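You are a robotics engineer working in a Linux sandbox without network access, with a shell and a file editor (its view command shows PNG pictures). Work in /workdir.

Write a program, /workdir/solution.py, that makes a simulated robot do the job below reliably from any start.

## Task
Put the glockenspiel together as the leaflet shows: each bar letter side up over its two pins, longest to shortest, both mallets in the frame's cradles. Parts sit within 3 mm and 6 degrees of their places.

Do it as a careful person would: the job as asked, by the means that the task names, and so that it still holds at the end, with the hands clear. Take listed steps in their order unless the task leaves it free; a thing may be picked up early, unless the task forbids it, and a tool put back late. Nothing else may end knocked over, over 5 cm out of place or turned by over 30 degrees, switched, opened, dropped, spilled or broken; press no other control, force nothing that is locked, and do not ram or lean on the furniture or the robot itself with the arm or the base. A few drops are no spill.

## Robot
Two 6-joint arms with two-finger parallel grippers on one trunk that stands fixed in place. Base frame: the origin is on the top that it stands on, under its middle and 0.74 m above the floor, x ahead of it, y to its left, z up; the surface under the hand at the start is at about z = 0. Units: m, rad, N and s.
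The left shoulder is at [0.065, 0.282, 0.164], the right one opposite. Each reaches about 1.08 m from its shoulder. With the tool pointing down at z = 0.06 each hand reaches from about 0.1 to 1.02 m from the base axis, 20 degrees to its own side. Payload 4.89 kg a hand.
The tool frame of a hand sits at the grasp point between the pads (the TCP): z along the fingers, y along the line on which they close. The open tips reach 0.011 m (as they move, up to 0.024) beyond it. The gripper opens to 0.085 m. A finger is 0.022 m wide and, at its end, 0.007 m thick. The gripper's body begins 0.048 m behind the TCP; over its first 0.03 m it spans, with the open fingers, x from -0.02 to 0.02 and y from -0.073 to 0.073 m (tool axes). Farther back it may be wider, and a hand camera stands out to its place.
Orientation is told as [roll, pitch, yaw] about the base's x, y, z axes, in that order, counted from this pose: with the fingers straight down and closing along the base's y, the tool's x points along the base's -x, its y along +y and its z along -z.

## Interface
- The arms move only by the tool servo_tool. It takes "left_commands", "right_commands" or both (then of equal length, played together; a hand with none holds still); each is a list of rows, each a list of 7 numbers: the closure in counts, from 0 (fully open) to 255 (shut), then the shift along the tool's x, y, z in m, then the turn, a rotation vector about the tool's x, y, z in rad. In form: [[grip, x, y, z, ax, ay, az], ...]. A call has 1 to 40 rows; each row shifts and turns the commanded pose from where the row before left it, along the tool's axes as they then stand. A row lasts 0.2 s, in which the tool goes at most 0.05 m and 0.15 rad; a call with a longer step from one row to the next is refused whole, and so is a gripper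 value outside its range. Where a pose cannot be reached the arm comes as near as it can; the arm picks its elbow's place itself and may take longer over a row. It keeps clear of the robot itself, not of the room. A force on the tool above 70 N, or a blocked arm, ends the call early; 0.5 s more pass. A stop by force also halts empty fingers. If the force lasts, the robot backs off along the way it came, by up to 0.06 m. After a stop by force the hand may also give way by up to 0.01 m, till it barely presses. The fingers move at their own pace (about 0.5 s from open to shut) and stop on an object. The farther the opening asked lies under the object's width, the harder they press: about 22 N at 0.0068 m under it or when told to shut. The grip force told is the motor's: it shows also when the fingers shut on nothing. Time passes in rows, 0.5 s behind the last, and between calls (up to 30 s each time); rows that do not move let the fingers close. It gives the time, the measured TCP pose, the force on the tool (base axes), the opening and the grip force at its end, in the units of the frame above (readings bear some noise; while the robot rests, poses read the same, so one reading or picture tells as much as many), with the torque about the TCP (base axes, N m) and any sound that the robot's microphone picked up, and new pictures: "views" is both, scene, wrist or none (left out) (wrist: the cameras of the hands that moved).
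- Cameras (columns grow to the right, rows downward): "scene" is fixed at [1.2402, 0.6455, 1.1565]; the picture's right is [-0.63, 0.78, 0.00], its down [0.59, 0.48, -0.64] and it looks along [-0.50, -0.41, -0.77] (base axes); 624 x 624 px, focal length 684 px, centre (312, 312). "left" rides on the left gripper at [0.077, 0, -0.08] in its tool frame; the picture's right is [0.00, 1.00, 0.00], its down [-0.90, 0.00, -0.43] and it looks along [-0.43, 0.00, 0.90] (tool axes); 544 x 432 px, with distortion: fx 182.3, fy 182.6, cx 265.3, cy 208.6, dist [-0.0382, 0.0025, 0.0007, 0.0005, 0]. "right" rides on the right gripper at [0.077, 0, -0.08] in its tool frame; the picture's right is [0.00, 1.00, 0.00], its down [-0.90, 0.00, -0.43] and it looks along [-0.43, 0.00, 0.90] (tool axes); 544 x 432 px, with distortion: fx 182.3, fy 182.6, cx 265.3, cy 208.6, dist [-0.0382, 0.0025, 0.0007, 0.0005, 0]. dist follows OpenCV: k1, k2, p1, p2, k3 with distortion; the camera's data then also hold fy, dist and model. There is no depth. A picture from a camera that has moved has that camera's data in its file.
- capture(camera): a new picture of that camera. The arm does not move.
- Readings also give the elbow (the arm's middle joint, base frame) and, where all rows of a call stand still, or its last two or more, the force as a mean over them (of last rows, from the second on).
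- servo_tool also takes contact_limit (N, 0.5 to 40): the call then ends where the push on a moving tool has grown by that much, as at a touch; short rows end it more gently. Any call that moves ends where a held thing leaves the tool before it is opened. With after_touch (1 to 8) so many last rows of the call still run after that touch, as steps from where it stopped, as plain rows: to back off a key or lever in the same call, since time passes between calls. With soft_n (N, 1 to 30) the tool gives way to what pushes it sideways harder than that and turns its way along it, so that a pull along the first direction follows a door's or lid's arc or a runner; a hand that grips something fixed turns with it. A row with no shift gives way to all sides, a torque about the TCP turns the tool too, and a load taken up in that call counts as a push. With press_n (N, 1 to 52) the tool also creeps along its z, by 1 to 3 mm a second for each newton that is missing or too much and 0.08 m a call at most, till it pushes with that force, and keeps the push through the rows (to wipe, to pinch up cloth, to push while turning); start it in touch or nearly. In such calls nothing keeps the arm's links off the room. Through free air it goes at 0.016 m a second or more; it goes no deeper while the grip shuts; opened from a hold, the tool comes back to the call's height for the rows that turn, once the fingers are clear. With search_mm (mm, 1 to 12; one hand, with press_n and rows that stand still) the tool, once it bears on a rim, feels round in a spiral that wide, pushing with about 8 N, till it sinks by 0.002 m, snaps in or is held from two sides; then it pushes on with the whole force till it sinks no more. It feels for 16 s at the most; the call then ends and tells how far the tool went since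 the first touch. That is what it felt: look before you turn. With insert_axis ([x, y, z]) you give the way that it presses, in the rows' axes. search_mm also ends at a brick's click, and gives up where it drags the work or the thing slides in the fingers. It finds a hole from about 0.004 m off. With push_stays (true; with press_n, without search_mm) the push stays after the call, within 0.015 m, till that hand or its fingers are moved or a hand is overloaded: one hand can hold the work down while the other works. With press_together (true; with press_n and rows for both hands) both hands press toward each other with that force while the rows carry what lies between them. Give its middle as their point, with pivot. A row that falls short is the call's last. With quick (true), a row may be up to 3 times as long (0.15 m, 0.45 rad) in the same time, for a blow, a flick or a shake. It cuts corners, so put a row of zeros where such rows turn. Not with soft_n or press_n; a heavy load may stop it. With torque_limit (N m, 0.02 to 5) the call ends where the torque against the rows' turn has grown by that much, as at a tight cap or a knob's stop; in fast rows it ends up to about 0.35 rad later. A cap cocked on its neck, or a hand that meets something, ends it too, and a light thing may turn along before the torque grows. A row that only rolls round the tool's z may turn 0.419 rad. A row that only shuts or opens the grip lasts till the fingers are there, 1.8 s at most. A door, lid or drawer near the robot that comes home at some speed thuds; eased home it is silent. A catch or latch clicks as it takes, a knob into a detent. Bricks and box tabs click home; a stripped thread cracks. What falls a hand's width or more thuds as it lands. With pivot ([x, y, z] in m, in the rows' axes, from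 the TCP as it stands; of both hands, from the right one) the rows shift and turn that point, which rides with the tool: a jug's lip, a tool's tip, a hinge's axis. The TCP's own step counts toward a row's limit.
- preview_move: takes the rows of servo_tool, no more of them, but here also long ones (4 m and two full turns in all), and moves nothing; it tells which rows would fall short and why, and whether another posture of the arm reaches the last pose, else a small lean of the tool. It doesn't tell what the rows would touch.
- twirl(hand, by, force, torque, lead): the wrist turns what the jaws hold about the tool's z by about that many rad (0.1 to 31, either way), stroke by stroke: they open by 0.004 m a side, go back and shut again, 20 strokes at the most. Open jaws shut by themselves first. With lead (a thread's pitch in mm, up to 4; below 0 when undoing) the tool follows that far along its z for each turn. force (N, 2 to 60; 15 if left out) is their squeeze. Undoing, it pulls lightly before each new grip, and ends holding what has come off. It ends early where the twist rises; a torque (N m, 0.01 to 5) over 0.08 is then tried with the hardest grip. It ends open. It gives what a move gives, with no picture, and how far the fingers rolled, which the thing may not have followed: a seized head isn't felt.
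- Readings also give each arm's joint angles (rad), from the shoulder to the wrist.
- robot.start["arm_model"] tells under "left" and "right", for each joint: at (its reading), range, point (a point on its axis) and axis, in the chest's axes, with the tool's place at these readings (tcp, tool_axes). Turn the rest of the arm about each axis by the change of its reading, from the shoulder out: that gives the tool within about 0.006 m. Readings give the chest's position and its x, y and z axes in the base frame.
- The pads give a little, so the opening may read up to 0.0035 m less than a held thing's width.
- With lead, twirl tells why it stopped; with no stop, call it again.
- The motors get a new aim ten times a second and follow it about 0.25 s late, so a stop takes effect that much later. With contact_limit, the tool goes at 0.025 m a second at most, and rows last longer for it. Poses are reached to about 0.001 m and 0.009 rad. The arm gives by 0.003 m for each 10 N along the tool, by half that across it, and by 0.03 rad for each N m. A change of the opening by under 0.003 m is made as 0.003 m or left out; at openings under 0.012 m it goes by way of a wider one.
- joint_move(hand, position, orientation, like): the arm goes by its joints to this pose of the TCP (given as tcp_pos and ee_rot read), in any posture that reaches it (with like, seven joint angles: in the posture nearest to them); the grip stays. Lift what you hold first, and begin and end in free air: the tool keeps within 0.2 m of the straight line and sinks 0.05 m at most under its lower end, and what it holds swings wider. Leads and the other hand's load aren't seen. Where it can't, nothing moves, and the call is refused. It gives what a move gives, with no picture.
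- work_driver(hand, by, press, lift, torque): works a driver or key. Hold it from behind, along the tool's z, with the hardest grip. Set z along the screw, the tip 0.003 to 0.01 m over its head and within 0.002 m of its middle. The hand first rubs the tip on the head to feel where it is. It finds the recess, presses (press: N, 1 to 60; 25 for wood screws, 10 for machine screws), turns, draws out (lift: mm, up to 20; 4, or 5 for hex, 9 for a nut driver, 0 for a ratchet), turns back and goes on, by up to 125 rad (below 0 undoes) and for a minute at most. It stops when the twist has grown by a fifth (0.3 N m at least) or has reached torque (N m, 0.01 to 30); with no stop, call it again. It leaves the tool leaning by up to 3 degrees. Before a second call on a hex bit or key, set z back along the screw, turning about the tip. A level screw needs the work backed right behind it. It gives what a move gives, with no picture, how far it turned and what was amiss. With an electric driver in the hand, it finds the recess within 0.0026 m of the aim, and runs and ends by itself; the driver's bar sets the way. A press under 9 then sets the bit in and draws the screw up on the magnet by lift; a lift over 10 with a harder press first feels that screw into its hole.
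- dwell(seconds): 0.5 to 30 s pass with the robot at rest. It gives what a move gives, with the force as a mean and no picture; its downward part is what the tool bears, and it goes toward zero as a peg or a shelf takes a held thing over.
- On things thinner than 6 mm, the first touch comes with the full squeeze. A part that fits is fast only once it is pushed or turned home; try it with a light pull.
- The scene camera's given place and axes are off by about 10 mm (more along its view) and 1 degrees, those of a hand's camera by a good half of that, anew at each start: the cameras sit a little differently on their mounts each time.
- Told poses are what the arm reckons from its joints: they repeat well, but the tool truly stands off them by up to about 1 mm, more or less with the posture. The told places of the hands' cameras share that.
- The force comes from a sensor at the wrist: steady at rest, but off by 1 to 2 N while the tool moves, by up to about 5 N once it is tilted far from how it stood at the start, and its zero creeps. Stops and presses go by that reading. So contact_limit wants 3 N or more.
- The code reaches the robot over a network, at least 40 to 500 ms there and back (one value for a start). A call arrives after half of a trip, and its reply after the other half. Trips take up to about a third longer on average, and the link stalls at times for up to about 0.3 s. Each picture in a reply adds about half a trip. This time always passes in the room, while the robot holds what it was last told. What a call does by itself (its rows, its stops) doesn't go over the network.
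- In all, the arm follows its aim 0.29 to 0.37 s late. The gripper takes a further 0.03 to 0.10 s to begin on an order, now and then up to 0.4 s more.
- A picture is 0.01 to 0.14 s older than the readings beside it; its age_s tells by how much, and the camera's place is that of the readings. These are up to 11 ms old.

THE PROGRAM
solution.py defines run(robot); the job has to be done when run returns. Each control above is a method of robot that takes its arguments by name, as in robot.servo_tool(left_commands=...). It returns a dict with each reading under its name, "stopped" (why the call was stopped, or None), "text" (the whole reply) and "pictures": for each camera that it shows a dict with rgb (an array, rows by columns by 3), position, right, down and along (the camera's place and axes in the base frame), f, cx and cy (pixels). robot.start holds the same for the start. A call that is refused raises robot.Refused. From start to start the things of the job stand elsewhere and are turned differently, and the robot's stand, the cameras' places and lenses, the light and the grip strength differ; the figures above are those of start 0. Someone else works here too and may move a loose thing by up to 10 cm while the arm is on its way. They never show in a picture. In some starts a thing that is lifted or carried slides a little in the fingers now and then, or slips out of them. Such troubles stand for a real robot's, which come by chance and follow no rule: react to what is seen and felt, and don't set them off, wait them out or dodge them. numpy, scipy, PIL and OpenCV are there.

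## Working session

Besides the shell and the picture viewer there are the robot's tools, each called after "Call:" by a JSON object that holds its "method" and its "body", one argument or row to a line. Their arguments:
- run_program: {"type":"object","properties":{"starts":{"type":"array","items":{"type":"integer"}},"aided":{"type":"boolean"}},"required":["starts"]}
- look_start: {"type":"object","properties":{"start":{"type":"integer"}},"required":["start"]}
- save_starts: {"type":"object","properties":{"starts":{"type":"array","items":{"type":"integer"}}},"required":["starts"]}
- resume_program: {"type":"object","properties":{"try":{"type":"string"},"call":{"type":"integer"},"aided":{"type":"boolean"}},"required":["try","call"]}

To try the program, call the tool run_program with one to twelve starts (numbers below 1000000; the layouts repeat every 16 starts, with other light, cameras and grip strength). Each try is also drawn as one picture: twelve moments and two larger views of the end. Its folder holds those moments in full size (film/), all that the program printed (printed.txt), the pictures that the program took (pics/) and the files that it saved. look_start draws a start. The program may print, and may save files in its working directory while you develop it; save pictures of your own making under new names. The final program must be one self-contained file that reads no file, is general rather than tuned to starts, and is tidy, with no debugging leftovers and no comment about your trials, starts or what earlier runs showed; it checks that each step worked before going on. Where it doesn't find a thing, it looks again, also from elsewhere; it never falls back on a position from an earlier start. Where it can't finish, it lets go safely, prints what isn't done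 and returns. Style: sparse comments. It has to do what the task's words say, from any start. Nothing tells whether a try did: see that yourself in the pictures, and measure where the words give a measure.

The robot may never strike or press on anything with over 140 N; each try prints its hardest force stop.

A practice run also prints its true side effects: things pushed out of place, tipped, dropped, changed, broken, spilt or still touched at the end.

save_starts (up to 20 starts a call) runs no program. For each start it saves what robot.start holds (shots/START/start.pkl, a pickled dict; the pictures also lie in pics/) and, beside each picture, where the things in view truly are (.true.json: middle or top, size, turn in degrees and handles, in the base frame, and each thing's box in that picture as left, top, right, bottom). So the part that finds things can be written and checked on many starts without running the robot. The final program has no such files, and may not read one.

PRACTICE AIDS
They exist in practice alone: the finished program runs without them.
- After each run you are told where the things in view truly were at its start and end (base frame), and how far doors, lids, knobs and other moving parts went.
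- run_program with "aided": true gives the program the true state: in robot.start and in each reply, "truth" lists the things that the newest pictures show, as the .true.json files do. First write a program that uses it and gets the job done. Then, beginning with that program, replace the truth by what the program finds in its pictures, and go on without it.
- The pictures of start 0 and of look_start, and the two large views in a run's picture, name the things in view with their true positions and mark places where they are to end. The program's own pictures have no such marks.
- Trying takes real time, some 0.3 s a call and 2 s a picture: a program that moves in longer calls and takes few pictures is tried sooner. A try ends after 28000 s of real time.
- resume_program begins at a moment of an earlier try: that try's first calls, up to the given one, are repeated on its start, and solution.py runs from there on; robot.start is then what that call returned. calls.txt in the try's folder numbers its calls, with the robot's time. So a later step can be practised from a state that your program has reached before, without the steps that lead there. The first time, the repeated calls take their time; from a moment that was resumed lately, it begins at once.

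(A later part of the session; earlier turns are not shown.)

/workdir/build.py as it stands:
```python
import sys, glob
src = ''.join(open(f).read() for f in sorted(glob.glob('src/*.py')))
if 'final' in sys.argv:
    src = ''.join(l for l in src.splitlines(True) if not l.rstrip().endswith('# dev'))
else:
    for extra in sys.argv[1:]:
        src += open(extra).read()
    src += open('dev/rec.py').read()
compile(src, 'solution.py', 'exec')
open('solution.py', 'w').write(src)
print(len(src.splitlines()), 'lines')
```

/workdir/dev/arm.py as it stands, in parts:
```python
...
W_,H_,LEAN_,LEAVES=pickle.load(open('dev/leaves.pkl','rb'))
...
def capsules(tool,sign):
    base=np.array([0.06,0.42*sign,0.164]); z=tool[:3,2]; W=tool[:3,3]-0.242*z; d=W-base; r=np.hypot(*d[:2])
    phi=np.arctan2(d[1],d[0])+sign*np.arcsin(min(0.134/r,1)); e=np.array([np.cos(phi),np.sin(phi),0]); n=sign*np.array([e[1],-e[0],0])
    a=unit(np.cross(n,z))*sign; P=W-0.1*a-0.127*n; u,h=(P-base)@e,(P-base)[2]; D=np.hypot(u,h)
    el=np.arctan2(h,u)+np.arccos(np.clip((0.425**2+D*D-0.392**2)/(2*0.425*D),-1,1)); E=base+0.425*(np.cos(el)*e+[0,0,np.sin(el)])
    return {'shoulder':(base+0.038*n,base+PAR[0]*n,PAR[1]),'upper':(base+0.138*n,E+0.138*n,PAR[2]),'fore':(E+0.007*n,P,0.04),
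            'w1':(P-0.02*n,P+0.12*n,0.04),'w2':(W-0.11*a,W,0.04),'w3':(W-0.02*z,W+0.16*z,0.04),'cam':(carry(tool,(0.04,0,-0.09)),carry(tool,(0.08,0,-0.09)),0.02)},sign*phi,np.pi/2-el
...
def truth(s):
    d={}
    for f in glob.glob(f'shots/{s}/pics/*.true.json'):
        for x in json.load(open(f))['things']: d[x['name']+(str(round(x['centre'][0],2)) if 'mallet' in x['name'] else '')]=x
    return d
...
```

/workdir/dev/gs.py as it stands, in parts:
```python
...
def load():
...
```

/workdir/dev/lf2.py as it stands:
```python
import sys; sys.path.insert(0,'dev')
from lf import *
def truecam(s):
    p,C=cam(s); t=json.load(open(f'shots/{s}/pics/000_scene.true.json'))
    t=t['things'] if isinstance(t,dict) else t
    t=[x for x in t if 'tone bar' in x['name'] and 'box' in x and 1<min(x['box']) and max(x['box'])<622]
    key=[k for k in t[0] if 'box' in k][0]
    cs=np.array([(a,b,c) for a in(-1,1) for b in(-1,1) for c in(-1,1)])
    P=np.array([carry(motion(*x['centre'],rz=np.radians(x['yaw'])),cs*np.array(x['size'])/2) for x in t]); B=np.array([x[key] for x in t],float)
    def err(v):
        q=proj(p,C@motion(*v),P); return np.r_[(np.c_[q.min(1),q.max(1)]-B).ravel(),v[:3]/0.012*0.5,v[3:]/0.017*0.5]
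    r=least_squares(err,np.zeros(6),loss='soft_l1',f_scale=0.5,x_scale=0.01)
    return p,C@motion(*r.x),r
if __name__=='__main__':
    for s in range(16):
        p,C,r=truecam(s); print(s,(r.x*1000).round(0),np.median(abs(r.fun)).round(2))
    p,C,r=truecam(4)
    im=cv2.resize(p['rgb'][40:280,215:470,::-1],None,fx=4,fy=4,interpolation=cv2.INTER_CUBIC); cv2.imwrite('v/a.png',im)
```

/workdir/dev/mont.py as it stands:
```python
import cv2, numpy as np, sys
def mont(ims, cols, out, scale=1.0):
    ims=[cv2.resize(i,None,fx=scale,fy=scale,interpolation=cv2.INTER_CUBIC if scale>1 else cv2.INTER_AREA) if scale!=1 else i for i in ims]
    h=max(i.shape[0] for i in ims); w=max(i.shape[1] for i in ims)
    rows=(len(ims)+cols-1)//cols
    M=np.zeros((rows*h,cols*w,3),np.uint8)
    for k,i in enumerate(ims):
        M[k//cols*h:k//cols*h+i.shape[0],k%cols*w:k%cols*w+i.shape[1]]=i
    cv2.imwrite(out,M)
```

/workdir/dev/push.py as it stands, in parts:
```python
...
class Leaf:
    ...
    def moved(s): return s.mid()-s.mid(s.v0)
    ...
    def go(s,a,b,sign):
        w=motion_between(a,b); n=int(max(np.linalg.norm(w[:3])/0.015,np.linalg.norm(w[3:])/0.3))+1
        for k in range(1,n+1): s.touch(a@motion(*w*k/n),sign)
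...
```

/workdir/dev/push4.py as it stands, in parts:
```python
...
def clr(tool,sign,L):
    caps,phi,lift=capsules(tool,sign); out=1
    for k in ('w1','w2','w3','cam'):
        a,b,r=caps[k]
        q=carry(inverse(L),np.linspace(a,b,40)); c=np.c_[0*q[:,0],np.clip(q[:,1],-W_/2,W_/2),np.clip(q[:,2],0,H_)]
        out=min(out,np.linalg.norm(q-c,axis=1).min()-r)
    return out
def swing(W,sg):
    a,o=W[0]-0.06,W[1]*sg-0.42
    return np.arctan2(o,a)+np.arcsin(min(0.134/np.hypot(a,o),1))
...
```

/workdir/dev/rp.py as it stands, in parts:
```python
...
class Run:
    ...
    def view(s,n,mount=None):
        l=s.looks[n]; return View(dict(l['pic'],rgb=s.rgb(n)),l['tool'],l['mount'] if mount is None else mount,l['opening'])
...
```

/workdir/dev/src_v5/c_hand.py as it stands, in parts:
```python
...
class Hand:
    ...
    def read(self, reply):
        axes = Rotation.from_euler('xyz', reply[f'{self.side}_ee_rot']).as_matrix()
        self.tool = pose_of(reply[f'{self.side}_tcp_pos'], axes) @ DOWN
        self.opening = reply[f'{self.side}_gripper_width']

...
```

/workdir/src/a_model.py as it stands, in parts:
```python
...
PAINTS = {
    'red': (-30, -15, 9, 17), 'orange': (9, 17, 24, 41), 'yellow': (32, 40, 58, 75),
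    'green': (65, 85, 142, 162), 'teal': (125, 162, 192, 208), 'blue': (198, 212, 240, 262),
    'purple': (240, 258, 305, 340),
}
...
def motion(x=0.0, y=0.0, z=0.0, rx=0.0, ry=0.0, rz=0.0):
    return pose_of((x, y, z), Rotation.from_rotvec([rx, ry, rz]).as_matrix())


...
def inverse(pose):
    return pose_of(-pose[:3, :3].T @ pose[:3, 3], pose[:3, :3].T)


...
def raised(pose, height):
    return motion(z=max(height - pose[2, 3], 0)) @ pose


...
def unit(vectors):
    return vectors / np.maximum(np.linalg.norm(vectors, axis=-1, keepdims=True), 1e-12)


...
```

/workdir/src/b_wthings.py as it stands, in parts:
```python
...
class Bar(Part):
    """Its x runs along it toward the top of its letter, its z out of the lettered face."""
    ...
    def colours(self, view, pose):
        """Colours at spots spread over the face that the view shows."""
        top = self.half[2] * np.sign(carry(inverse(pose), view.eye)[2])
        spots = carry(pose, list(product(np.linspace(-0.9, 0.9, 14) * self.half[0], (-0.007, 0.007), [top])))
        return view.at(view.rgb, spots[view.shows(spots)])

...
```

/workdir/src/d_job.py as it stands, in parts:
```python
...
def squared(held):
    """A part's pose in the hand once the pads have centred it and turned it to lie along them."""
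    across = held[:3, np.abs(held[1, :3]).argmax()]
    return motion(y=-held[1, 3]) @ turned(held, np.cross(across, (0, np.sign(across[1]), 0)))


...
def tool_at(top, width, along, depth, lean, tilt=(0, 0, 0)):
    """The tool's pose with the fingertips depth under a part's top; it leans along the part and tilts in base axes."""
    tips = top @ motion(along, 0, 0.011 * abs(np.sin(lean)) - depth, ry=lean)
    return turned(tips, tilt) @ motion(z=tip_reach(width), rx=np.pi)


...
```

View /tmp/a.png

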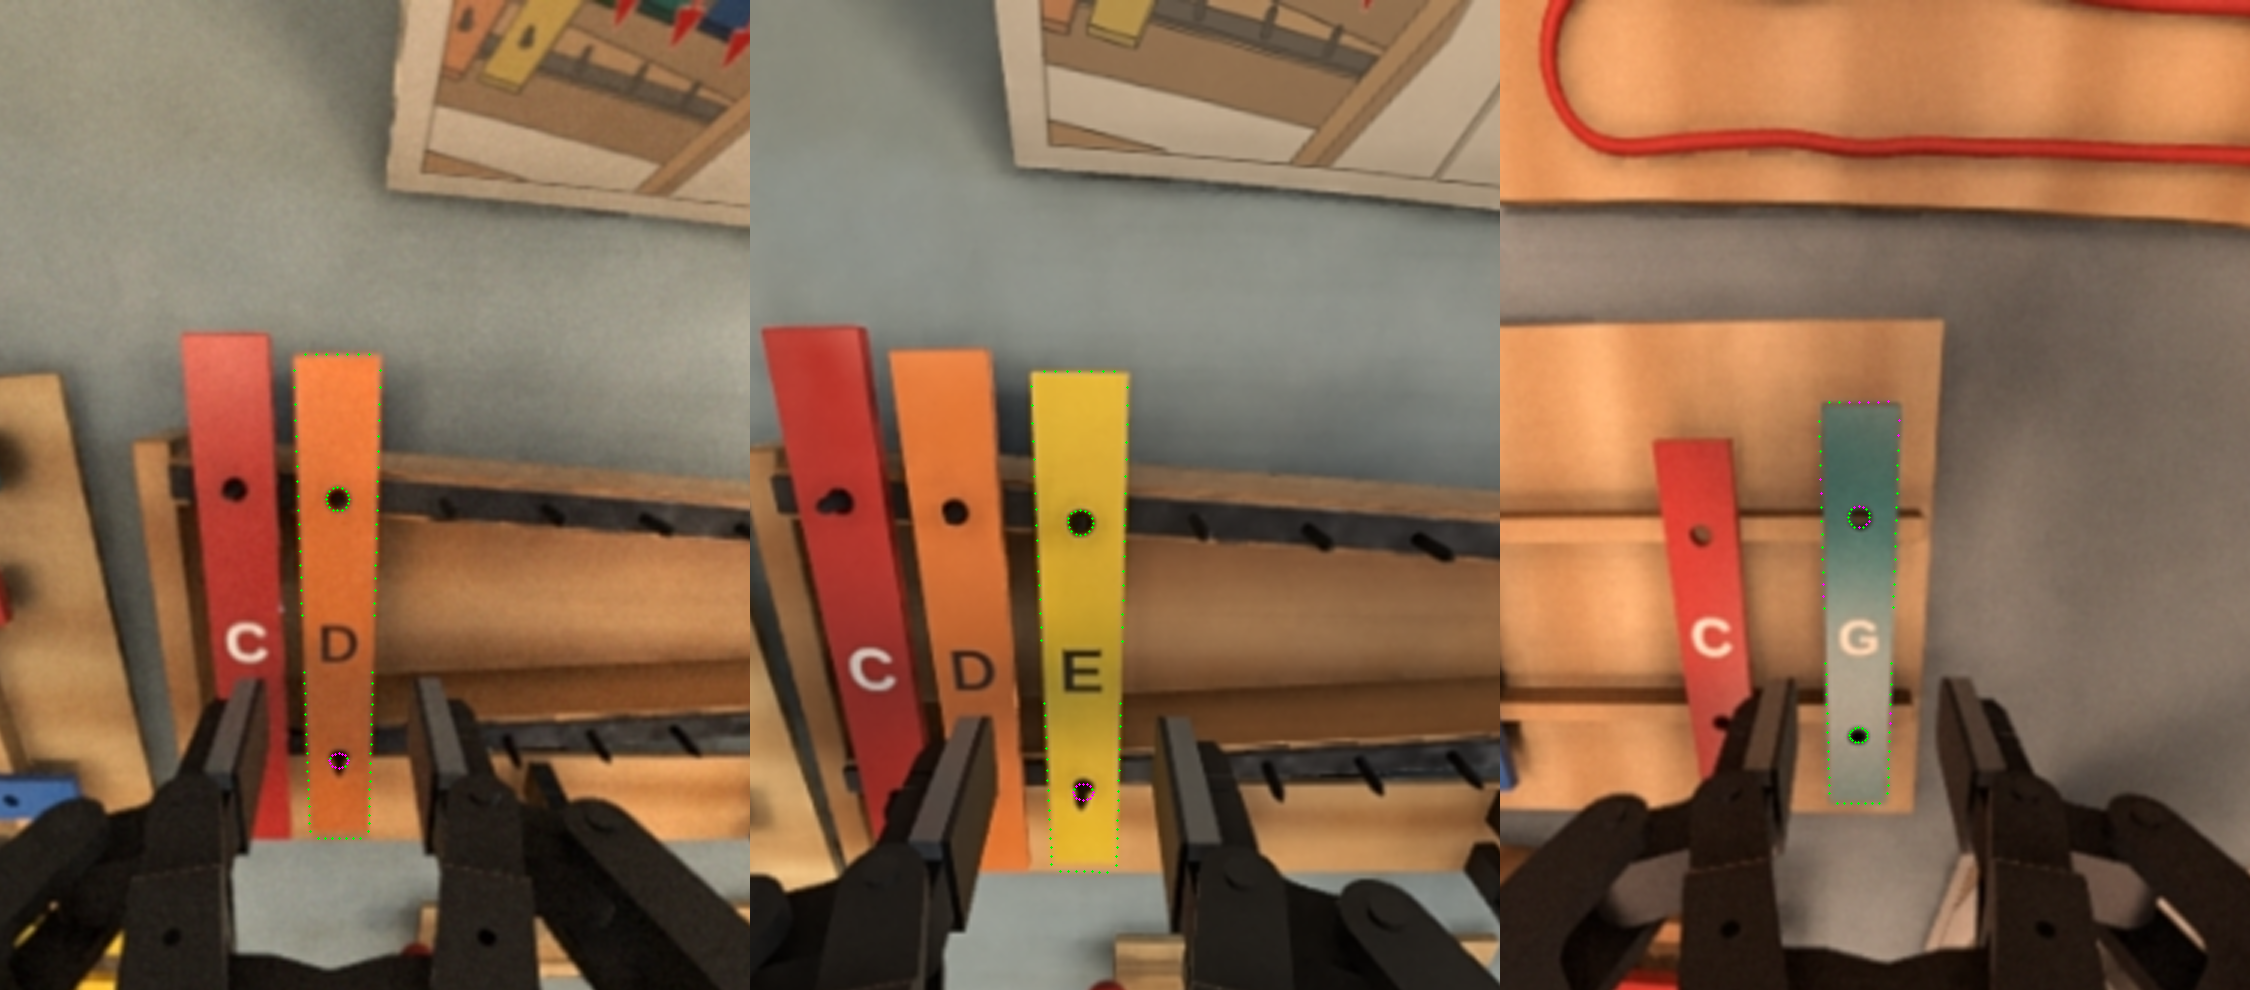

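```bash
cd /workdir && python - <<'E'
import sys; sys.path.insert(0,'dev')
exec(open('dev/rp.py').read())
R=pickle.load(open('/tmp/sh2.pkl','rb'))
r=Run('37:2102'); b=Bar(4); v=r.view(83); t=[t for t in r.calls[83]['r']['truth'] if t['name'].startswith(b.name[:-4])][0]
p=motion(*t['centre'],rz=np.radians(t['yaw']+90)); C=b.colours(v,p); print(C[::2].round().astype(int).tolist())
def t2(colours,frac=2):
    vivid = colours[np.argsort(colours.min(1))[:len(colours) // frac]]
    return cv2.cvtColor(np.median(vivid, 0)[None, None] / 255, cv2.COLOR_RGB2HSV)[0, 0, :2]
for nm,f in (('now',tint),('min half',t2),('min third',lambda c:t2(c,3))):
    print(nm,f(C))
    for k in PAINTS:
        v=np.array([f(r['col']) for r in R if r['name'].split()[1]==k]); 
        if k=='red': v[:,0]=(v[:,0]+180)%360-180
        print('  ',k,len(v),np.percentile(v[:,0],[0,1,5,50,95,99,100]).round(1),np.percentile(v[:,1],[0,1,50]).round(2))
E
```

```text
[[132, 132, 113], [142, 137, 119], [157, 145, 125], [168, 153, 130], [173, 157, 135], [172, 159, 138], [177, 163, 139], [155, 152, 130], [133, 145, 126], [106, 130, 114], [83, 114, 100], [73, 106, 93], [79, 105, 92], [93, 108, 95]]
now [35.887444    0.21433191]
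   red 300 [ 2.6  2.8  3.5  5.4  8.4  9.6 12.3] [0.46 0.47 0.61]
   orange 274 [18.9 19.7 20.2 22.7 29.8 32.8 37.7] [0.3  0.34 0.59]
   yellow 316 [34.9 37.5 38.8 42.2 46.8 50.5 56.2] [0.57 0.58 0.71]
   green 269 [ 81.5  84.3  95.8 113.  127.6 131.4 132. ] [0.22 0.24 0.36]
   teal 268 [130.2 153.1 162.7 175.7 184.5 186.5 190.7] [0.11 0.13 0.35]
   blue 320 [216.6 217.5 218.2 221.3 227.9 232.6 248.9] [0.12 0.21 0.43]
   purple 154 [271.1 271.5 274.3 287.1 309.9 318.8 323.6] [0.19 0.2  0.34]
min half [145.86592      0.21346468]
   red 300 [ 2.6  2.8  3.5  5.4  8.5  9.6 12.3] [0.46 0.47 0.61]
   orange 274 [18.5 19.4 20.2 22.7 29.6 32.9 37.7] [0.3  0.34 0.59]
   yellow 316 [34.9 37.5 38.8 42.1 46.4 50.5 56.2] [0.57 0.58 0.71]
   green 269 [ 62.8  83.1  95.7 113.  126.4 131.4 132.1] [0.22 0.24 0.36]
   teal 268 [127.4 153.  162.5 175.6 184.4 186.6 190.8] [0.11 0.13 0.35]
   blue 320 [215.5 217.4 218.4 221.4 229.  233.5 249.7] [0.12 0.19 0.43]
   purple 154 [271.1 271.5 274.5 287.4 309.9 318.8 323.6] [0.19 0.2  0.34]
min third [146.2377       0.21517721]
   red 300 [ 2.5  2.8  3.2  5.3  7.8  9.  11.5] [0.48 0.49 0.62]
   orange 274 [17.9 19.2 20.3 22.7 29.8 32.1 35.6] [0.34 0.38 0.61]
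   yellow 316 [34.9 37.8 38.8 42.  46.2 50.8 56.2] [0.58 0.59 0.71]
   green 269 [ 56.7  86.4  96.5 113.  127.4 131.1 132.6] [0.23 0.25 0.37]
   teal 268 [137.7 154.1 164.5 176.  184.4 186.1 190.3] [0.12 0.13 0.36]
   blue 320 [216.1 217.4 218.1 221.3 226.6 231.9 238. ] [0.17 0.23 0.44]
   purple 154 [269.8 271.7 274.3 287.  307.3 315.9 318.9] [0.21 0.22 0.35]
```

```bash
cd /workdir && python dev/lf4.py runs/028_* runs/037_* runs/038_* 2>&1 | cut -c1-200; cat dev/lf4.py | head -40; cat dev/lf5.py | head -30
```

```text
runs/028_start76 score 0.71 0.94 moved mm [24.  2.] turn -6.1
runs/028_start77 score 0.56 0.85 moved mm [ 3. -0.] turn 0.9
runs/028_start78 score 0.42 0.94 moved mm [1. 1.] turn 0.1
runs/028_start79 score 0.77 0.90 moved mm [ 9. 13.] turn 1.5
runs/028_start80 score 0.67 0.95 moved mm [17.  2.] turn -4.3
runs/028_start81 score 0.64 0.72 moved mm [5. 0.] turn -0.6
runs/037_start2028 score 0.67 0.89 moved mm [25.  1.] turn -6.2
runs/037_start2046 score 0.78 0.95 moved mm [-0. -1.] turn -0.2
runs/037_start2049 score 0.49 0.72 moved mm [21.  5.] turn -5.5
runs/037_start2063 score 0.51 0.76 moved mm [ 7. 13.] turn 2.5
runs/037_start2083 score 0.77 0.80 moved mm [23. -4.] turn 5.8
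runs/037_start2102 score 0.48 0.91 moved mm [38.  6.] turn -9.9
runs/037_start2107 score 0.52 0.74 moved mm [12.  0.] turn -2.9
runs/037_start2126 score 0.75 0.92 moved mm [ 1. -0.] turn -0.1
runs/037_start2134 score 0.60 0.80 moved mm [39.  7.] turn -10.0
runs/037_start2143 score 0.54 0.62 moved mm [ 8. 12.] turn 1.4
runs/037_start81 score 0.64 0.73 moved mm [21.  4.] turn -4.7
runs/038_start2102 score 0.48 0.88 moved mm [38.  6.] turn -9.9
"""How far the leaflet was moved in a run, from the first and last film frames."""
import sys; sys.path.insert(0,'dev')
from lf2 import *
from scipy.optimize import minimize
W,H,lean,LEAVES=pickle.load(open('dev/leaves.pkl','rb'))
c=0.003
gr=lambda rgb:cv2.GaussianBlur(cv2.cvtColor(rgb,cv2.COLOR_RGB2GRAY).astype(np.float32),(0,0),0.6)
hp=lambda a:np.clip(cv2.GaussianBlur(a,(0,0),1.0)-cv2.GaussianBlur(a,(0,0),4),-12,12)
g=np.stack(np.meshgrid(np.arange(-W/2,W/2,c),np.arange(H,0,-c)),-1); G=np.dstack([0*g[...,0],g])
p4,C4,_=truecam(4); T=hp(sample(gr(p4['rgb']),proj(p4,C4,carry(leaf(*LEAVES[4],lean),G))))
def find(rgb,p,C,v0):
    gray=gr(rgb); best=(-9,)
    g=np.stack(np.meshgrid(np.arange(-W/2-0.06,W/2+0.06,c),np.arange(H+2*c,-2*c,-c)),-1); B=np.dstack([0*g[...,0],g])
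    for yaw in v0[2]+np.radians(np.arange(-24,25,2)):
        for x in v0[0]+np.arange(-0.03,0.09,0.007):
            m=cv2.matchTemplate(hp(sample(gray,proj(p,C,carry(leaf(x,v0[1],yaw,lean),B)))),T,cv2.TM_CCOEFF_NORMED); i,j=np.unravel_index(m.argmax(),m.shape)
            if m.max()>best[0]: best=(m.max(),*carry(leaf(x,v0[1],yaw),(0,-0.06+c*j,0))[:2],yaw)
    v0=np.array(best[1:]); sc=lambda v:-float(cv2.matchTemplate(hp(sample(gray,proj(p,C,carry(leaf(*v,lean),G)))),T,cv2.TM_CCOEFF_NORMED)[0,0])
    r=minimize(sc,v0,method='Nelder-Mead',options=dict(initial_simplex=v0+np.vstack([np.zeros(3),np.diag([.004,.004,.02])])))
    return r.x,-r.fun
for d in sys.argv[1:]:
    s=int(d.split('start')[1])%16; p=json.load(open(d+'/pics/000_scene.json')); C=told_camera(p); f=sorted(glob.glob(d+'/film/*.png'))
    fr=lambda x:cv2.resize(cv2.imread(x)[:,120:520,::-1],(624,624),interpolation=cv2.INTER_CUBIC)
    a,sa=find(fr(f[0]),p,C,LEAVES[s]); b,sb=find(fr(f[-1]),p,C,LEAVES[s])
    mid=lambda v:carry(leaf(*v),(0,0,H/2))
    print(d,'score %.2f %.2f'%(sa,sb),'moved mm',((mid(b)-mid(a))[:2]*1000).round(),'turn',np.degrees(b[2]-a[2]).round(1))
import sys; args=sys.argv[1:]; sys.argv=sys.argv[:1]; sys.path.insert(0,'dev')
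from lf4 import *
for d in args:
    s=int(d.split('start')[1])%16; p,C,_=truecam(s); out=[]
    for f in sorted(glob.glob(d+'/film/*.png')):
        v,sc=find(cv2.resize(cv2.imread(f)[:,120:520,::-1],(624,624),interpolation=cv2.INTER_CUBIC),p,C,LEAVES[s])
        m=carry(leaf(*v),(0,0,H/2))-carry(leaf(*LEAVES[s]),(0,0,H/2))
        out.append(f"{os.path.basename(f)[3:-4]}:{m[0]*1000:.0f},{m[1]*1000:.0f},{np.degrees(v[2]-LEAVES[s][2]):.0f}({sc:.1f})")
    print(d,' '.join(out))
```

```bash
cd /workdir && cat dev/push4.py | head -60; cat dev/lf2.py | head -30; python - <<'E'
import pickle,numpy as np
W,H,lean,L=pickle.load(open('/workdir/dev/leaves.pkl','rb')); print(W,H,lean)
for k in (L if isinstance(L,dict) else range(len(L))): print(k,np.round(L[k],3))
st=pickle.load(open('/workdir/shots/6/start.pkl','rb')); print(st['arm_model']['left'])
E
python dev/lf5.py runs/037_start2134; ls runs/037_start2134/film
```

```text
import sys; sys.path.insert(0,'dev')
from push import *
import push, arm
def clr(tool,sign,L):
    caps,phi,lift=capsules(tool,sign); out=1
    for k in ('w1','w2','w3','cam'):
        a,b,r=caps[k]
        q=carry(inverse(L),np.linspace(a,b,40)); c=np.c_[0*q[:,0],np.clip(q[:,1],-W_/2,W_/2),np.clip(q[:,2],0,H_)]
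        out=min(out,np.linalg.norm(q-c,axis=1).min()-r)
    return out
def swing(W,sg):
    a,o=W[0]-0.06,W[1]*sg-0.42
    return np.arctan2(o,a)+np.arcsin(min(0.134/np.hypot(a,o),1))
def plan(top,sg,X0,Y0,kt,tmax,lmax):
    best=None
    for lean,tilt in product(np.arange(0,lmax+0.01,0.04),np.arange(0,tmax+0.01,0.04)):
        tips=top@motion(0,0,0.011*np.sin(lean)-0.014,ry=lean*-sg*top[1,0])
        tool=turned(tips,(0,tilt,0))@motion(z=0.0244,rx=np.pi)
        W=carry(tool,(0,0,-0.242))
        inside=max(min(X0-W[0],Y0-W[1]*sg),0)
        c=max(swing(W,sg),0.2)+0.3*lean+kt*tilt+20*inside
        if best is None or c<best[0]: best=(c,tool,lean,tilt)
    return best[1:]
def sim(s,*par,verbose=False):
    t=truth(s); L=Leaf(LEAVES[s]); f=t['glockenspiel frame']; F=motion(*f['centre'][:2],0,rz=np.radians(f['yaw']-90))@motion(-0.037); tools=[]; nt=0
    for k in range(13):
        b=Bar(k); T=t[b.name.replace(' bar',' tone bar')]; x,y,_=T['centre']; sg=1 if y>0.1 else -1
        pose=motion(x,y,0.023,rz=np.radians(T['yaw']+90)); 
        if pose[1,0]>0: pose=pose@motion(rz=np.pi)
        tool,lean,tilt=plan(pose@motion(z=0.003),sg,*par); nt=max(nt,tilt)
        if verbose and lean>0.2: print(k,x,y,round(lean,2),round(tilt,2),round(swing(carry(tool,(0,0,-0.242)),sg),2),round(clr(tool,sg,L.pose())*1000))
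        place=F@b.seat@motion(z=0.008)@inverse(pose)@tool
        place=F@b.seat@motion(z=0.008)@inverse(squared(inverse(tool)@pose))
        L.go(raised(place,0.11),raised(tool,0.11),sg); L.go(raised(tool,0.11),tool,sg); L.go(raised(place,0.11),place,sg); tools+=[(tool,sg),(place,sg)]
    if verbose: print(L.moved(),[(np.round(t[:3,3],2).tolist(),round(clr(t,sg,L.pose())*1000)) for t,sg in tools if clr(t,sg,L.pose())<0.035])
    return np.linalg.norm(L.moved())*1000,min(clr(t,sg,L.pose()) for t,sg in tools)*1000,nt
if __name__=='__main__':
  for par in [(0,0,1,0),(0.37,0.39,0.6,0.24),(0.37,0.39,0.3,0.24),(0.35,0.38,0.3,0.24),(0.35,0.38,0.3,0.32)]:
    r=np.array([sim(s,*par) for s in range(16)]); print(par)
    for row in r.T*[[1],[1],[100]]: print('   ',' '.join('%3.0f'%v for v in row))
import sys; sys.path.insert(0,'dev')
from lf import *
def truecam(s):
    p,C=cam(s); t=json.load(open(f'shots/{s}/pics/000_scene.true.json'))
    t=t['things'] if isinstance(t,dict) else t
    t=[x for x in t if 'tone bar' in x['name'] and 'box' in x and 1<min(x['box']) and max(x['box'])<622]
    key=[k for k in t[0] if 'box' in k][0]
    cs=np.array([(a,b,c) for a in(-1,1) for b in(-1,1) for c in(-1,1)])
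    P=np.array([carry(motion(*x['centre'],rz=np.radians(x['yaw'])),cs*np.array(x['size'])/2) for x in t]); B=np.array([x[key] for x in t],float)
    def err(v):
        q=proj(p,C@motion(*v),P); return np.r_[(np.c_[q.min(1),q.max(1)]-B).ravel(),v[:3]/0.012*0.5,v[3:]/0.017*0.5]
    r=least_squares(err,np.zeros(6),loss='soft_l1',f_scale=0.5,x_scale=0.01)
    return p,C@motion(*r.x),r
if __name__=='__main__':
    for s in range(16):
        p,C,r=truecam(s); print(s,(r.x*1000).round(0),np.median(abs(r.fun)).round(2))
    p,C,r=truecam(4)
    im=cv2.resize(p['rgb'][40:280,215:470,::-1],None,fx=4,fy=4,interpolation=cv2.INTER_CUBIC); cv2.imwrite('v/a.png',im)
0.42328932544232123 0.2977450921047749 0.5459053717579853
0 [ 0.271  0.071 -0.114]
1 [0.273 0.082 0.02 ]
2 [ 0.288 -0.018 -0.095]
3 [ 0.269 -0.082  0.023]
4 [ 0.271  0.046 -0.09 ]
5 [ 0.253 -0.043 -0.031]
6 [ 0.264  0.049 -0.024]
7 [ 0.261  0.051 -0.046]
8 [ 0.266 -0.033 -0.029]
9 [ 0.247  0.079 -0.026]
10 [ 0.273  0.002 -0.059]
11 [ 0.289  0.086 -0.095]
12 [ 0.273  0.089 -0.072]
13 [ 0.302 -0.038  0.013]
14 [0.288 0.027 0.03 ]
15 [ 0.273 -0.055  0.071]
{'at': [0.05288, -0.10228, 0.0, 1.82509, 1.7202, 1.57149, 0.05306], 'range': [[-2.96706, 2.96706], [-1.65806, 1.95477], [0.0, 0.0], [0.03491, 2.86234], [-1.15192, 4.76475], [-2.96706, 2.96706], [-3.05433, 3.05433]], 'point': [[0.06, 0.42, 0.0], [0.0527, 0.2822, 0.0], [0.0527, 0.2822, 0.0], [0.0163, 0.4153, 0.4228], [0.4032, 0.3948, 0.3634], [0.3965, 0.268, 0.3634], [0.4961, 0.2628, 0.2632]], 'axis': [[0.0, 0.0, -1.0], [0.0529, 0.9986, 0.0], [0.0, 0.0, 0.0], [0.0529, 0.9986, 0.0], [-0.0529, -0.9986, 0.0], [0.9986, -0.0529, -0.0027], [0.0027, -0.0008, 1.0]], 'slides': [False, False, False, False, False, False, False], 'tcp': [0.4957, 0.2629, 0.1211], 'tool_axes': [[-1.0, -0.0001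, 0.0027], [-0.0001, 1.0, 0.0008], [-0.0027, 0.0008, -1.0]]}
runs/037_start2134 0s:41,54,8(0.2) 35s:40,58,6(0.3) 76s:48,56,3(0.3) 98s:48,55,4(0.3) 129s:57,65,-8(0.2) 162s:60,50,-1(0.2) 211s:58,67,-6(0.2) 267s:56,49,1(0.2) 336s:73,77,-8(0.2) 399s:68,54,-7(0.1) 500s:61,60,-12(0.2) 616s:64,63,-11(0.2)
00_0s.png
01_35s.png
02_76s.png
03_98s.png
04_129s.png
05_162s.png
06_211s.png
07_267s.png
08_336s.png
09_399s.png
10_500s.png
11_616s.png
```

```bash
cd /workdir && python -c "
import cv2,glob,numpy as np
f=sorted(glob.glob('runs/037_start2134/film/*.png')); ims=[cv2.imread(x) for x in f]; print(ims[0].shape)
c=[cv2.resize(ims[k][:300,200:520],None,fx=1.6,fy=1.6) for k in (0,4,7,8,9,11)]
cv2.imwrite('/tmp/a.png',np.vstack([np.hstack(c[:3]),np.hstack(c[3:])]))"; cat dev/arm.py | head -50; cat dev/push.py | head -50
```

```text
(400, 640, 3)
import sys; sys.path.insert(0,'dev')
from rp import *
W_,H_,LEAN_,LEAVES=pickle.load(open('dev/leaves.pkl','rb'))
PAR=[0.185,0.06,0.05,0.2]
def leafpose(s): x,y,yaw=LEAVES[s%16]; return motion(x,y,0,rz=yaw)@motion(ry=-LEAN_)
def capsules(tool,sign):
    base=np.array([0.06,0.42*sign,0.164]); z=tool[:3,2]; W=tool[:3,3]-0.242*z; d=W-base; r=np.hypot(*d[:2])
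    phi=np.arctan2(d[1],d[0])+sign*np.arcsin(min(0.134/r,1)); e=np.array([np.cos(phi),np.sin(phi),0]); n=sign*np.array([e[1],-e[0],0])
    a=unit(np.cross(n,z))*sign; P=W-0.1*a-0.127*n; u,h=(P-base)@e,(P-base)[2]; D=np.hypot(u,h)
    el=np.arctan2(h,u)+np.arccos(np.clip((0.425**2+D*D-0.392**2)/(2*0.425*D),-1,1)); E=base+0.425*(np.cos(el)*e+[0,0,np.sin(el)])
    return {'shoulder':(base+0.038*n,base+PAR[0]*n,PAR[1]),'upper':(base+0.138*n,E+0.138*n,PAR[2]),'fore':(E+0.007*n,P,0.04),
            'w1':(P-0.02*n,P+0.12*n,0.04),'w2':(W-0.11*a,W,0.04),'w3':(W-0.02*z,W+0.16*z,0.04),'cam':(carry(tool,(0.04,0,-0.09)),carry(tool,(0.08,0,-0.09)),0.02)},sign*phi,np.pi/2-el
def clearance(tool,sign,L):
    caps,phi,lift=capsules(tool,sign); out={}
    for k,(a,b,r) in caps.items():
        q=carry(inverse(L),np.linspace(a,b,40)); c=np.c_[0*q[:,0],np.clip(q[:,1],-W_/2,W_/2),np.clip(q[:,2],0,H_)]
        out[k]=np.linalg.norm(q-c,axis=1).min()-r
    k=min(out,key=out.get); return out[k],k
def truth(s):
    d={}
    for f in glob.glob(f'shots/{s}/pics/*.true.json'):
        for x in json.load(open(f))['things']: d[x['name']+(str(round(x['centre'][0],2)) if 'mallet' in x['name'] else '')]=x
    return d
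if __name__=='__main__':
    R=Run('9:9')
    for n in (5,30,60):
        r=R.calls[n]['r']
        if 'left_tcp_pos' in r:
            for side,sg in (('left',1),('right',-1)): print(np.round(capsules(pointing_down(*r[side+'_tcp_pos']),sg)[1:],3),r[side+'_joint angles'][:2])
    for s in range(16):
        t=truth(s); L=leafpose(s); f=t['glockenspiel frame']; F=motion(*f['centre'][:2],0,rz=np.radians(f['yaw']-90))@motion(-0.037); line=[]
        for k in range(13):
            b=Bar(k); x,y,_=t[b.name.replace(' bar',' tone bar')]['centre']; sg=1 if y>0.1 else -1
            c=[clearance(pointing_down(x,y,0.036),sg,L),clearance(pointing_down(*carry(F,(0,0.03*(k-6),0.068))),sg,L)]
            line+=[f"{'LR'[sg<0]}{k}{'gp'[i]}{d*1000:.0f}{n[0]}" for i,(d,n) in enumerate(c) if d<0.0]
        st=pickle.load(open(f'shots/{s}/start.pkl','rb'))
        print(s,[round(clearance(pointing_down(*st[h+'_tcp_pos']),sg,L)[0]*1000) for h,sg in(('left',1),('right',-1))],' '.join(line))
import sys; sys.path.insert(0,'dev')
from arm import *
class Leaf:
    def __init__(s,v): s.v=np.array(v,float); s.v0=s.v.copy(); s.worst=[]
    def pose(s,v=None): x,y,yaw=s.v if v is None else v; return motion(x,y,0,rz=yaw)@motion(ry=-LEAN_)
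    def mid(s,v=None): return carry(s.pose(v),(0,0,H_/2))[:2]
    def moved(s): return s.mid()-s.mid(s.v0)
    def touch(s,tool,sign):
        caps=capsules(tool,sign)[0]; A=np.array([np.linspace(a,b,25) for a,b,r in caps.values()]).reshape(-1,3); r=np.repeat([c[2] for c in caps.values()],25)
        for _ in range(30):
            L=s.pose(); q=carry(inverse(L),A); c=np.c_[0*q[:,0],np.clip(q[:,1],-W_/2,W_/2),np.clip(q[:,2],0,H_)]
            d=np.linalg.norm(q-c,axis=1)-r; k=d.argmin()
            if d[k]>-0.0003: return d[k]
            n=unit((L[:3,:3]@(c[k]-q[k]))[:2]); arm=carry(L,c[k])[:2]-s.mid(); m=arm[0]*n[1]-arm[1]*n[0]; c2=PAR[3]**2
            t=min(-d[k],0.002)/(1+m*m/c2); mid=s.mid()+n*t; s.v[2]+=m/c2*t; s.v[:2]+=mid-s.mid()
        return d[k]
    def go(s,a,b,sign):
        w=motion_between(a,b); n=int(max(np.linalg.norm(w[:3])/0.015,np.linalg.norm(w[3:])/0.3))+1
        for k in range(1,n+1): s.touch(a@motion(*w*k/n),sign)
def replay(key,verbose=False):
    R=Run(key); s=int(R.dir.split('start')[1])%16; L=Leaf(LEAVES[s]); st=pickle.load(open(f'shots/{s}/start.pkl','rb'))
    pos={h:pointing_down(*st[h+'_tcp_pos'],st[h+'_ee_rot'][2]) for h in('left','right')}; big=[]
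    for n,c in R.calls.items():
        if c['name']!='servo_tool': continue
        for h,sg in(('left',1),('right',-1)):
            if h+'_commands' in c['kw']:
                m0=L.moved()
                if not c['r']['stopped']:
                    for row in c['kw'][h+'_commands']:
                        b=pos[h]@motion(*row[1:]); 
                        if any(row[1:]): L.go(pos[h],b,sg)
                        pos[h]=b
                r=c['r']; pos[h]=pose_of(r[h+'_tcp_pos'],Rotation.from_euler('xyz',r[h+'_ee_rot']).as_matrix())@DOWN
                d=np.linalg.norm(L.moved()-m0)
                if d>0.002: big.append(f"{n}{h[0]}{np.round(r[h+'_tcp_pos'],2).tolist()}:{d*1000:.0f}")
    if not verbose: return np.r_[L.moved()*1000,np.degrees(L.v[2]-L.v0[2])]
    print(R.dir,(L.moved()*1000).round(),np.degrees(L.v[2]-L.v0[2]).round(1),' '.join(big))
if __name__=='__main__':
    for k in sys.argv[1:]: replay(k,True)
```

View /tmp/a.png

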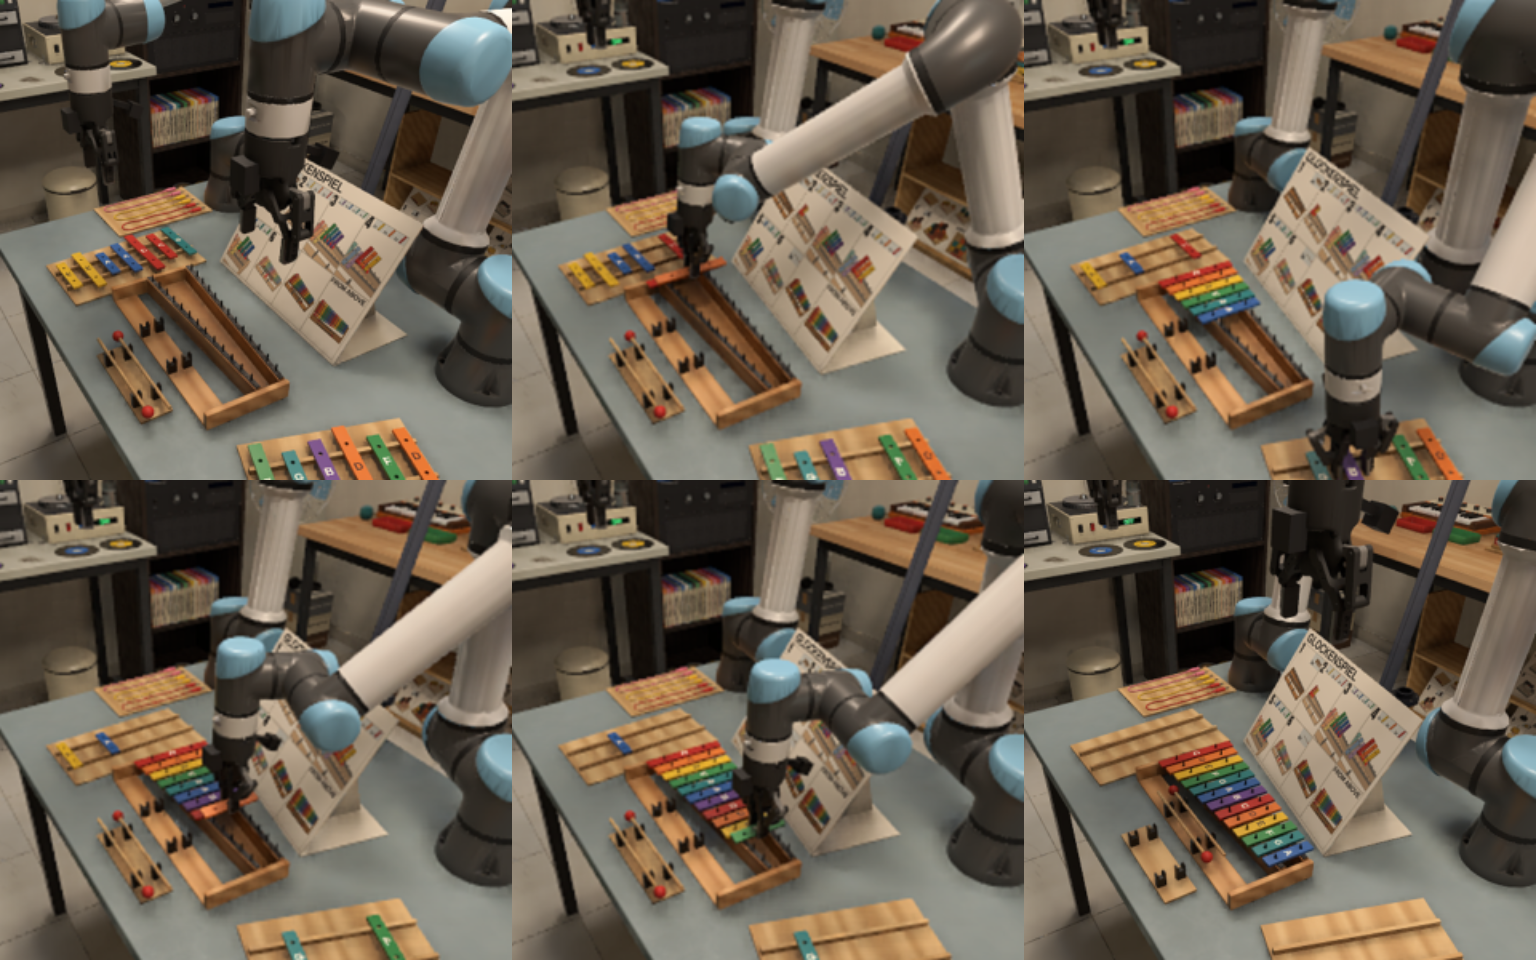

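```bash
cd /workdir && cat > dev/push5.py <<'E'
import sys; sys.path.insert(0,'dev')
from push4 import *
from multiprocessing import Pool
def sw(W,sg): return swing(W,sg)
def plan2(top,sg,lmax,tmax,l0,t0):
    s=sw(top[:3,3],sg); radial=np.r_[top[:2,3]-(0.06,0.42*sg),0]
    lean=np.clip(s-l0,0,lmax)*-sg*top[1,0]
    tilt=np.cross((0,0,np.clip(max(s-t0,3*(0.28-np.linalg.norm(radial))),0,tmax)),unit(radial))
    return tool_at(top,0.022,0,0.013,lean,tilt)
def sim2(a):
    s,par=a; t=truth(s); L=Leaf(LEAVES[s]); f=t['glockenspiel frame']; F=motion(*f['centre'][:2],0,rz=np.radians(f['yaw']-90))@motion(-0.037); cl=1; ms=0
    for k in range(13):
        b=Bar(k); T=t[b.name.replace(' bar',' tone bar')]; x,y,_=T['centre']; sg=1 if y>0.1 else -1
        pose=motion(x,y,0.023,rz=np.radians(T['yaw']+90))
        if pose[1,0]>0: pose=pose@motion(rz=np.pi)
        tool=plan2(pose@motion(z=0.003),sg,*par); ms=max(ms,capsules(tool,sg)[1])
        place=F@b.seat@motion(z=0.008)@inverse(squared(inverse(tool)@pose))
        L.go(raised(place,0.11),raised(tool,0.11),sg); L.go(raised(tool,0.11),tool,sg)
        cl=min(cl,clr(place,sg,L.pose()),clr(tool,sg,L.pose())); L.go(raised(place,0.11),place,sg)
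    return np.linalg.norm(L.moved())*1000,cl*1000,ms*100
if __name__=='__main__':
  with Pool(2) as p:
    for par in [(0.18,0.24,0.2,0.35),(0.26,0.24,0.2,0.35),(0.34,0.24,0.2,0.35),(0.18,0.35,0.2,0.35),(0.26,0.3,0.2,0.35),(0.45,0.24,0.1,0.35)]:
        r=np.array(p.map(sim2,[(s,par) for s in range(16)])); print(par)
        for row in r.T: print('   ',' '.join('%3.0f'%v for v in row))
E
OMP_NUM_THREADS=1 timeout 570 python dev/push5.py; python dev/push.py 37:2134 37:2028 37:2083 37:2049
```

```text
(0.18, 0.24, 0.2, 0.35)
     19  26   0  28  30  23  35  30   6  38   0  16  27   3   0  16
     58  69  69  49  24  79  54  23  96  50  88  49  45  80  82  51
     45  26  22  21  74  25  64  43  26  49  25  23  39  23  21  32
(0.26, 0.24, 0.2, 0.35)
     19  26   0  28  29  23  33  30   6  36   0  16  25   3   0  16
     58  65  63  49  19  79  58   5  88  36  87  49  37  77  82  51
     40  24  22  21  71  24  60  37  23  41  24  23  33  23  21  27
(0.34, 0.24, 0.2, 0.35)
     19  26   0  28  27  23  31  28   6  36   0  16  25   3   0  16
     36  65  63  49  21  79  60 -15  76  18  87  49  16  77  82  51
     34  24  22  21  68  24  56  33  23  32  24  23  31  23  21  26
(0.18, 0.35, 0.2, 0.35)
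     19  26   0  28  29  23  34  30   6  38   0  16  27   3   0  16
     58  69  69  49  26  79  57  23  96  50  88  49  51  80  82  51
     44  26  22  21  72  25  61  42  26  45  25  23  38  23  21  32
(0.26, 0.3, 0.2, 0.35)
     19  26   0  28  28  23  32  30   6  36   0  16  25   3   0  16
     58  65  63  49  20  79  60   5  88  36  87  49  34  77  82  51
     39  24  22  21  70  24  59  36  23  39  24  23  33  23  21  27
(0.45, 0.24, 0.1, 0.35)
     17  26   0  28  24  23  26  28   6  29   0  14  17   2   0  16
     10  53  46  41   0  75  43 -27  47  -8  75  38  -9  65  74  51
     26  18  15  14  63  17  49  28  15  23  17  17  27  16  14  20
runs/037_start2134 [34. -9.] -9.6 15l[0.46, 0.37, 0.11]:7 37l[0.41, 0.47, 0.09]:11 40l[0.41, 0.47, 0.04]:4 143l[0.32, 0.5, 0.09]:13
runs/037_start2028 [27. -4.] -7.1 37l[0.38, 0.46, 0.09]:12 40l[0.38, 0.46, 0.04]:4 67l[0.51, 0.5, 0.09]:7 70l[0.51, 0.5, 0.04]:5
runs/037_start2083 [27.  2.] 7.6 22r[0.46, -0.36, 0.09]:6 25r[0.46, -0.35, 0.04]:6 52r[0.6, -0.34, 0.09]:6 55r[0.6, -0.34, 0.04]:5 159r[0.65, -0.34, 0.04]:5
runs/037_start2049 [26. -1.] -7.5 37l[0.47, 0.39, 0.09]:11 40l[0.47, 0.39, 0.04]:5 77l[0.61, 0.35, 0.09]:3 80l[0.61, 0.35, 0.04]:5
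```

```bash
cd /workdir && python build.py final && wc -l solution.py && awk 'length>120' solution.py | wc -l && grep -n 'note(\|open(\|truth\|# dev\|pickle' solution.py; python -c "import ast;ast.parse(open('solution.py').read())"; python -m pyflakes solution.py 2>/dev/null; ls
```

```text
1294 lines
1294 solution.py
0
build.py
dev
pics
runs
shots
solution.py
src
start0
v
```

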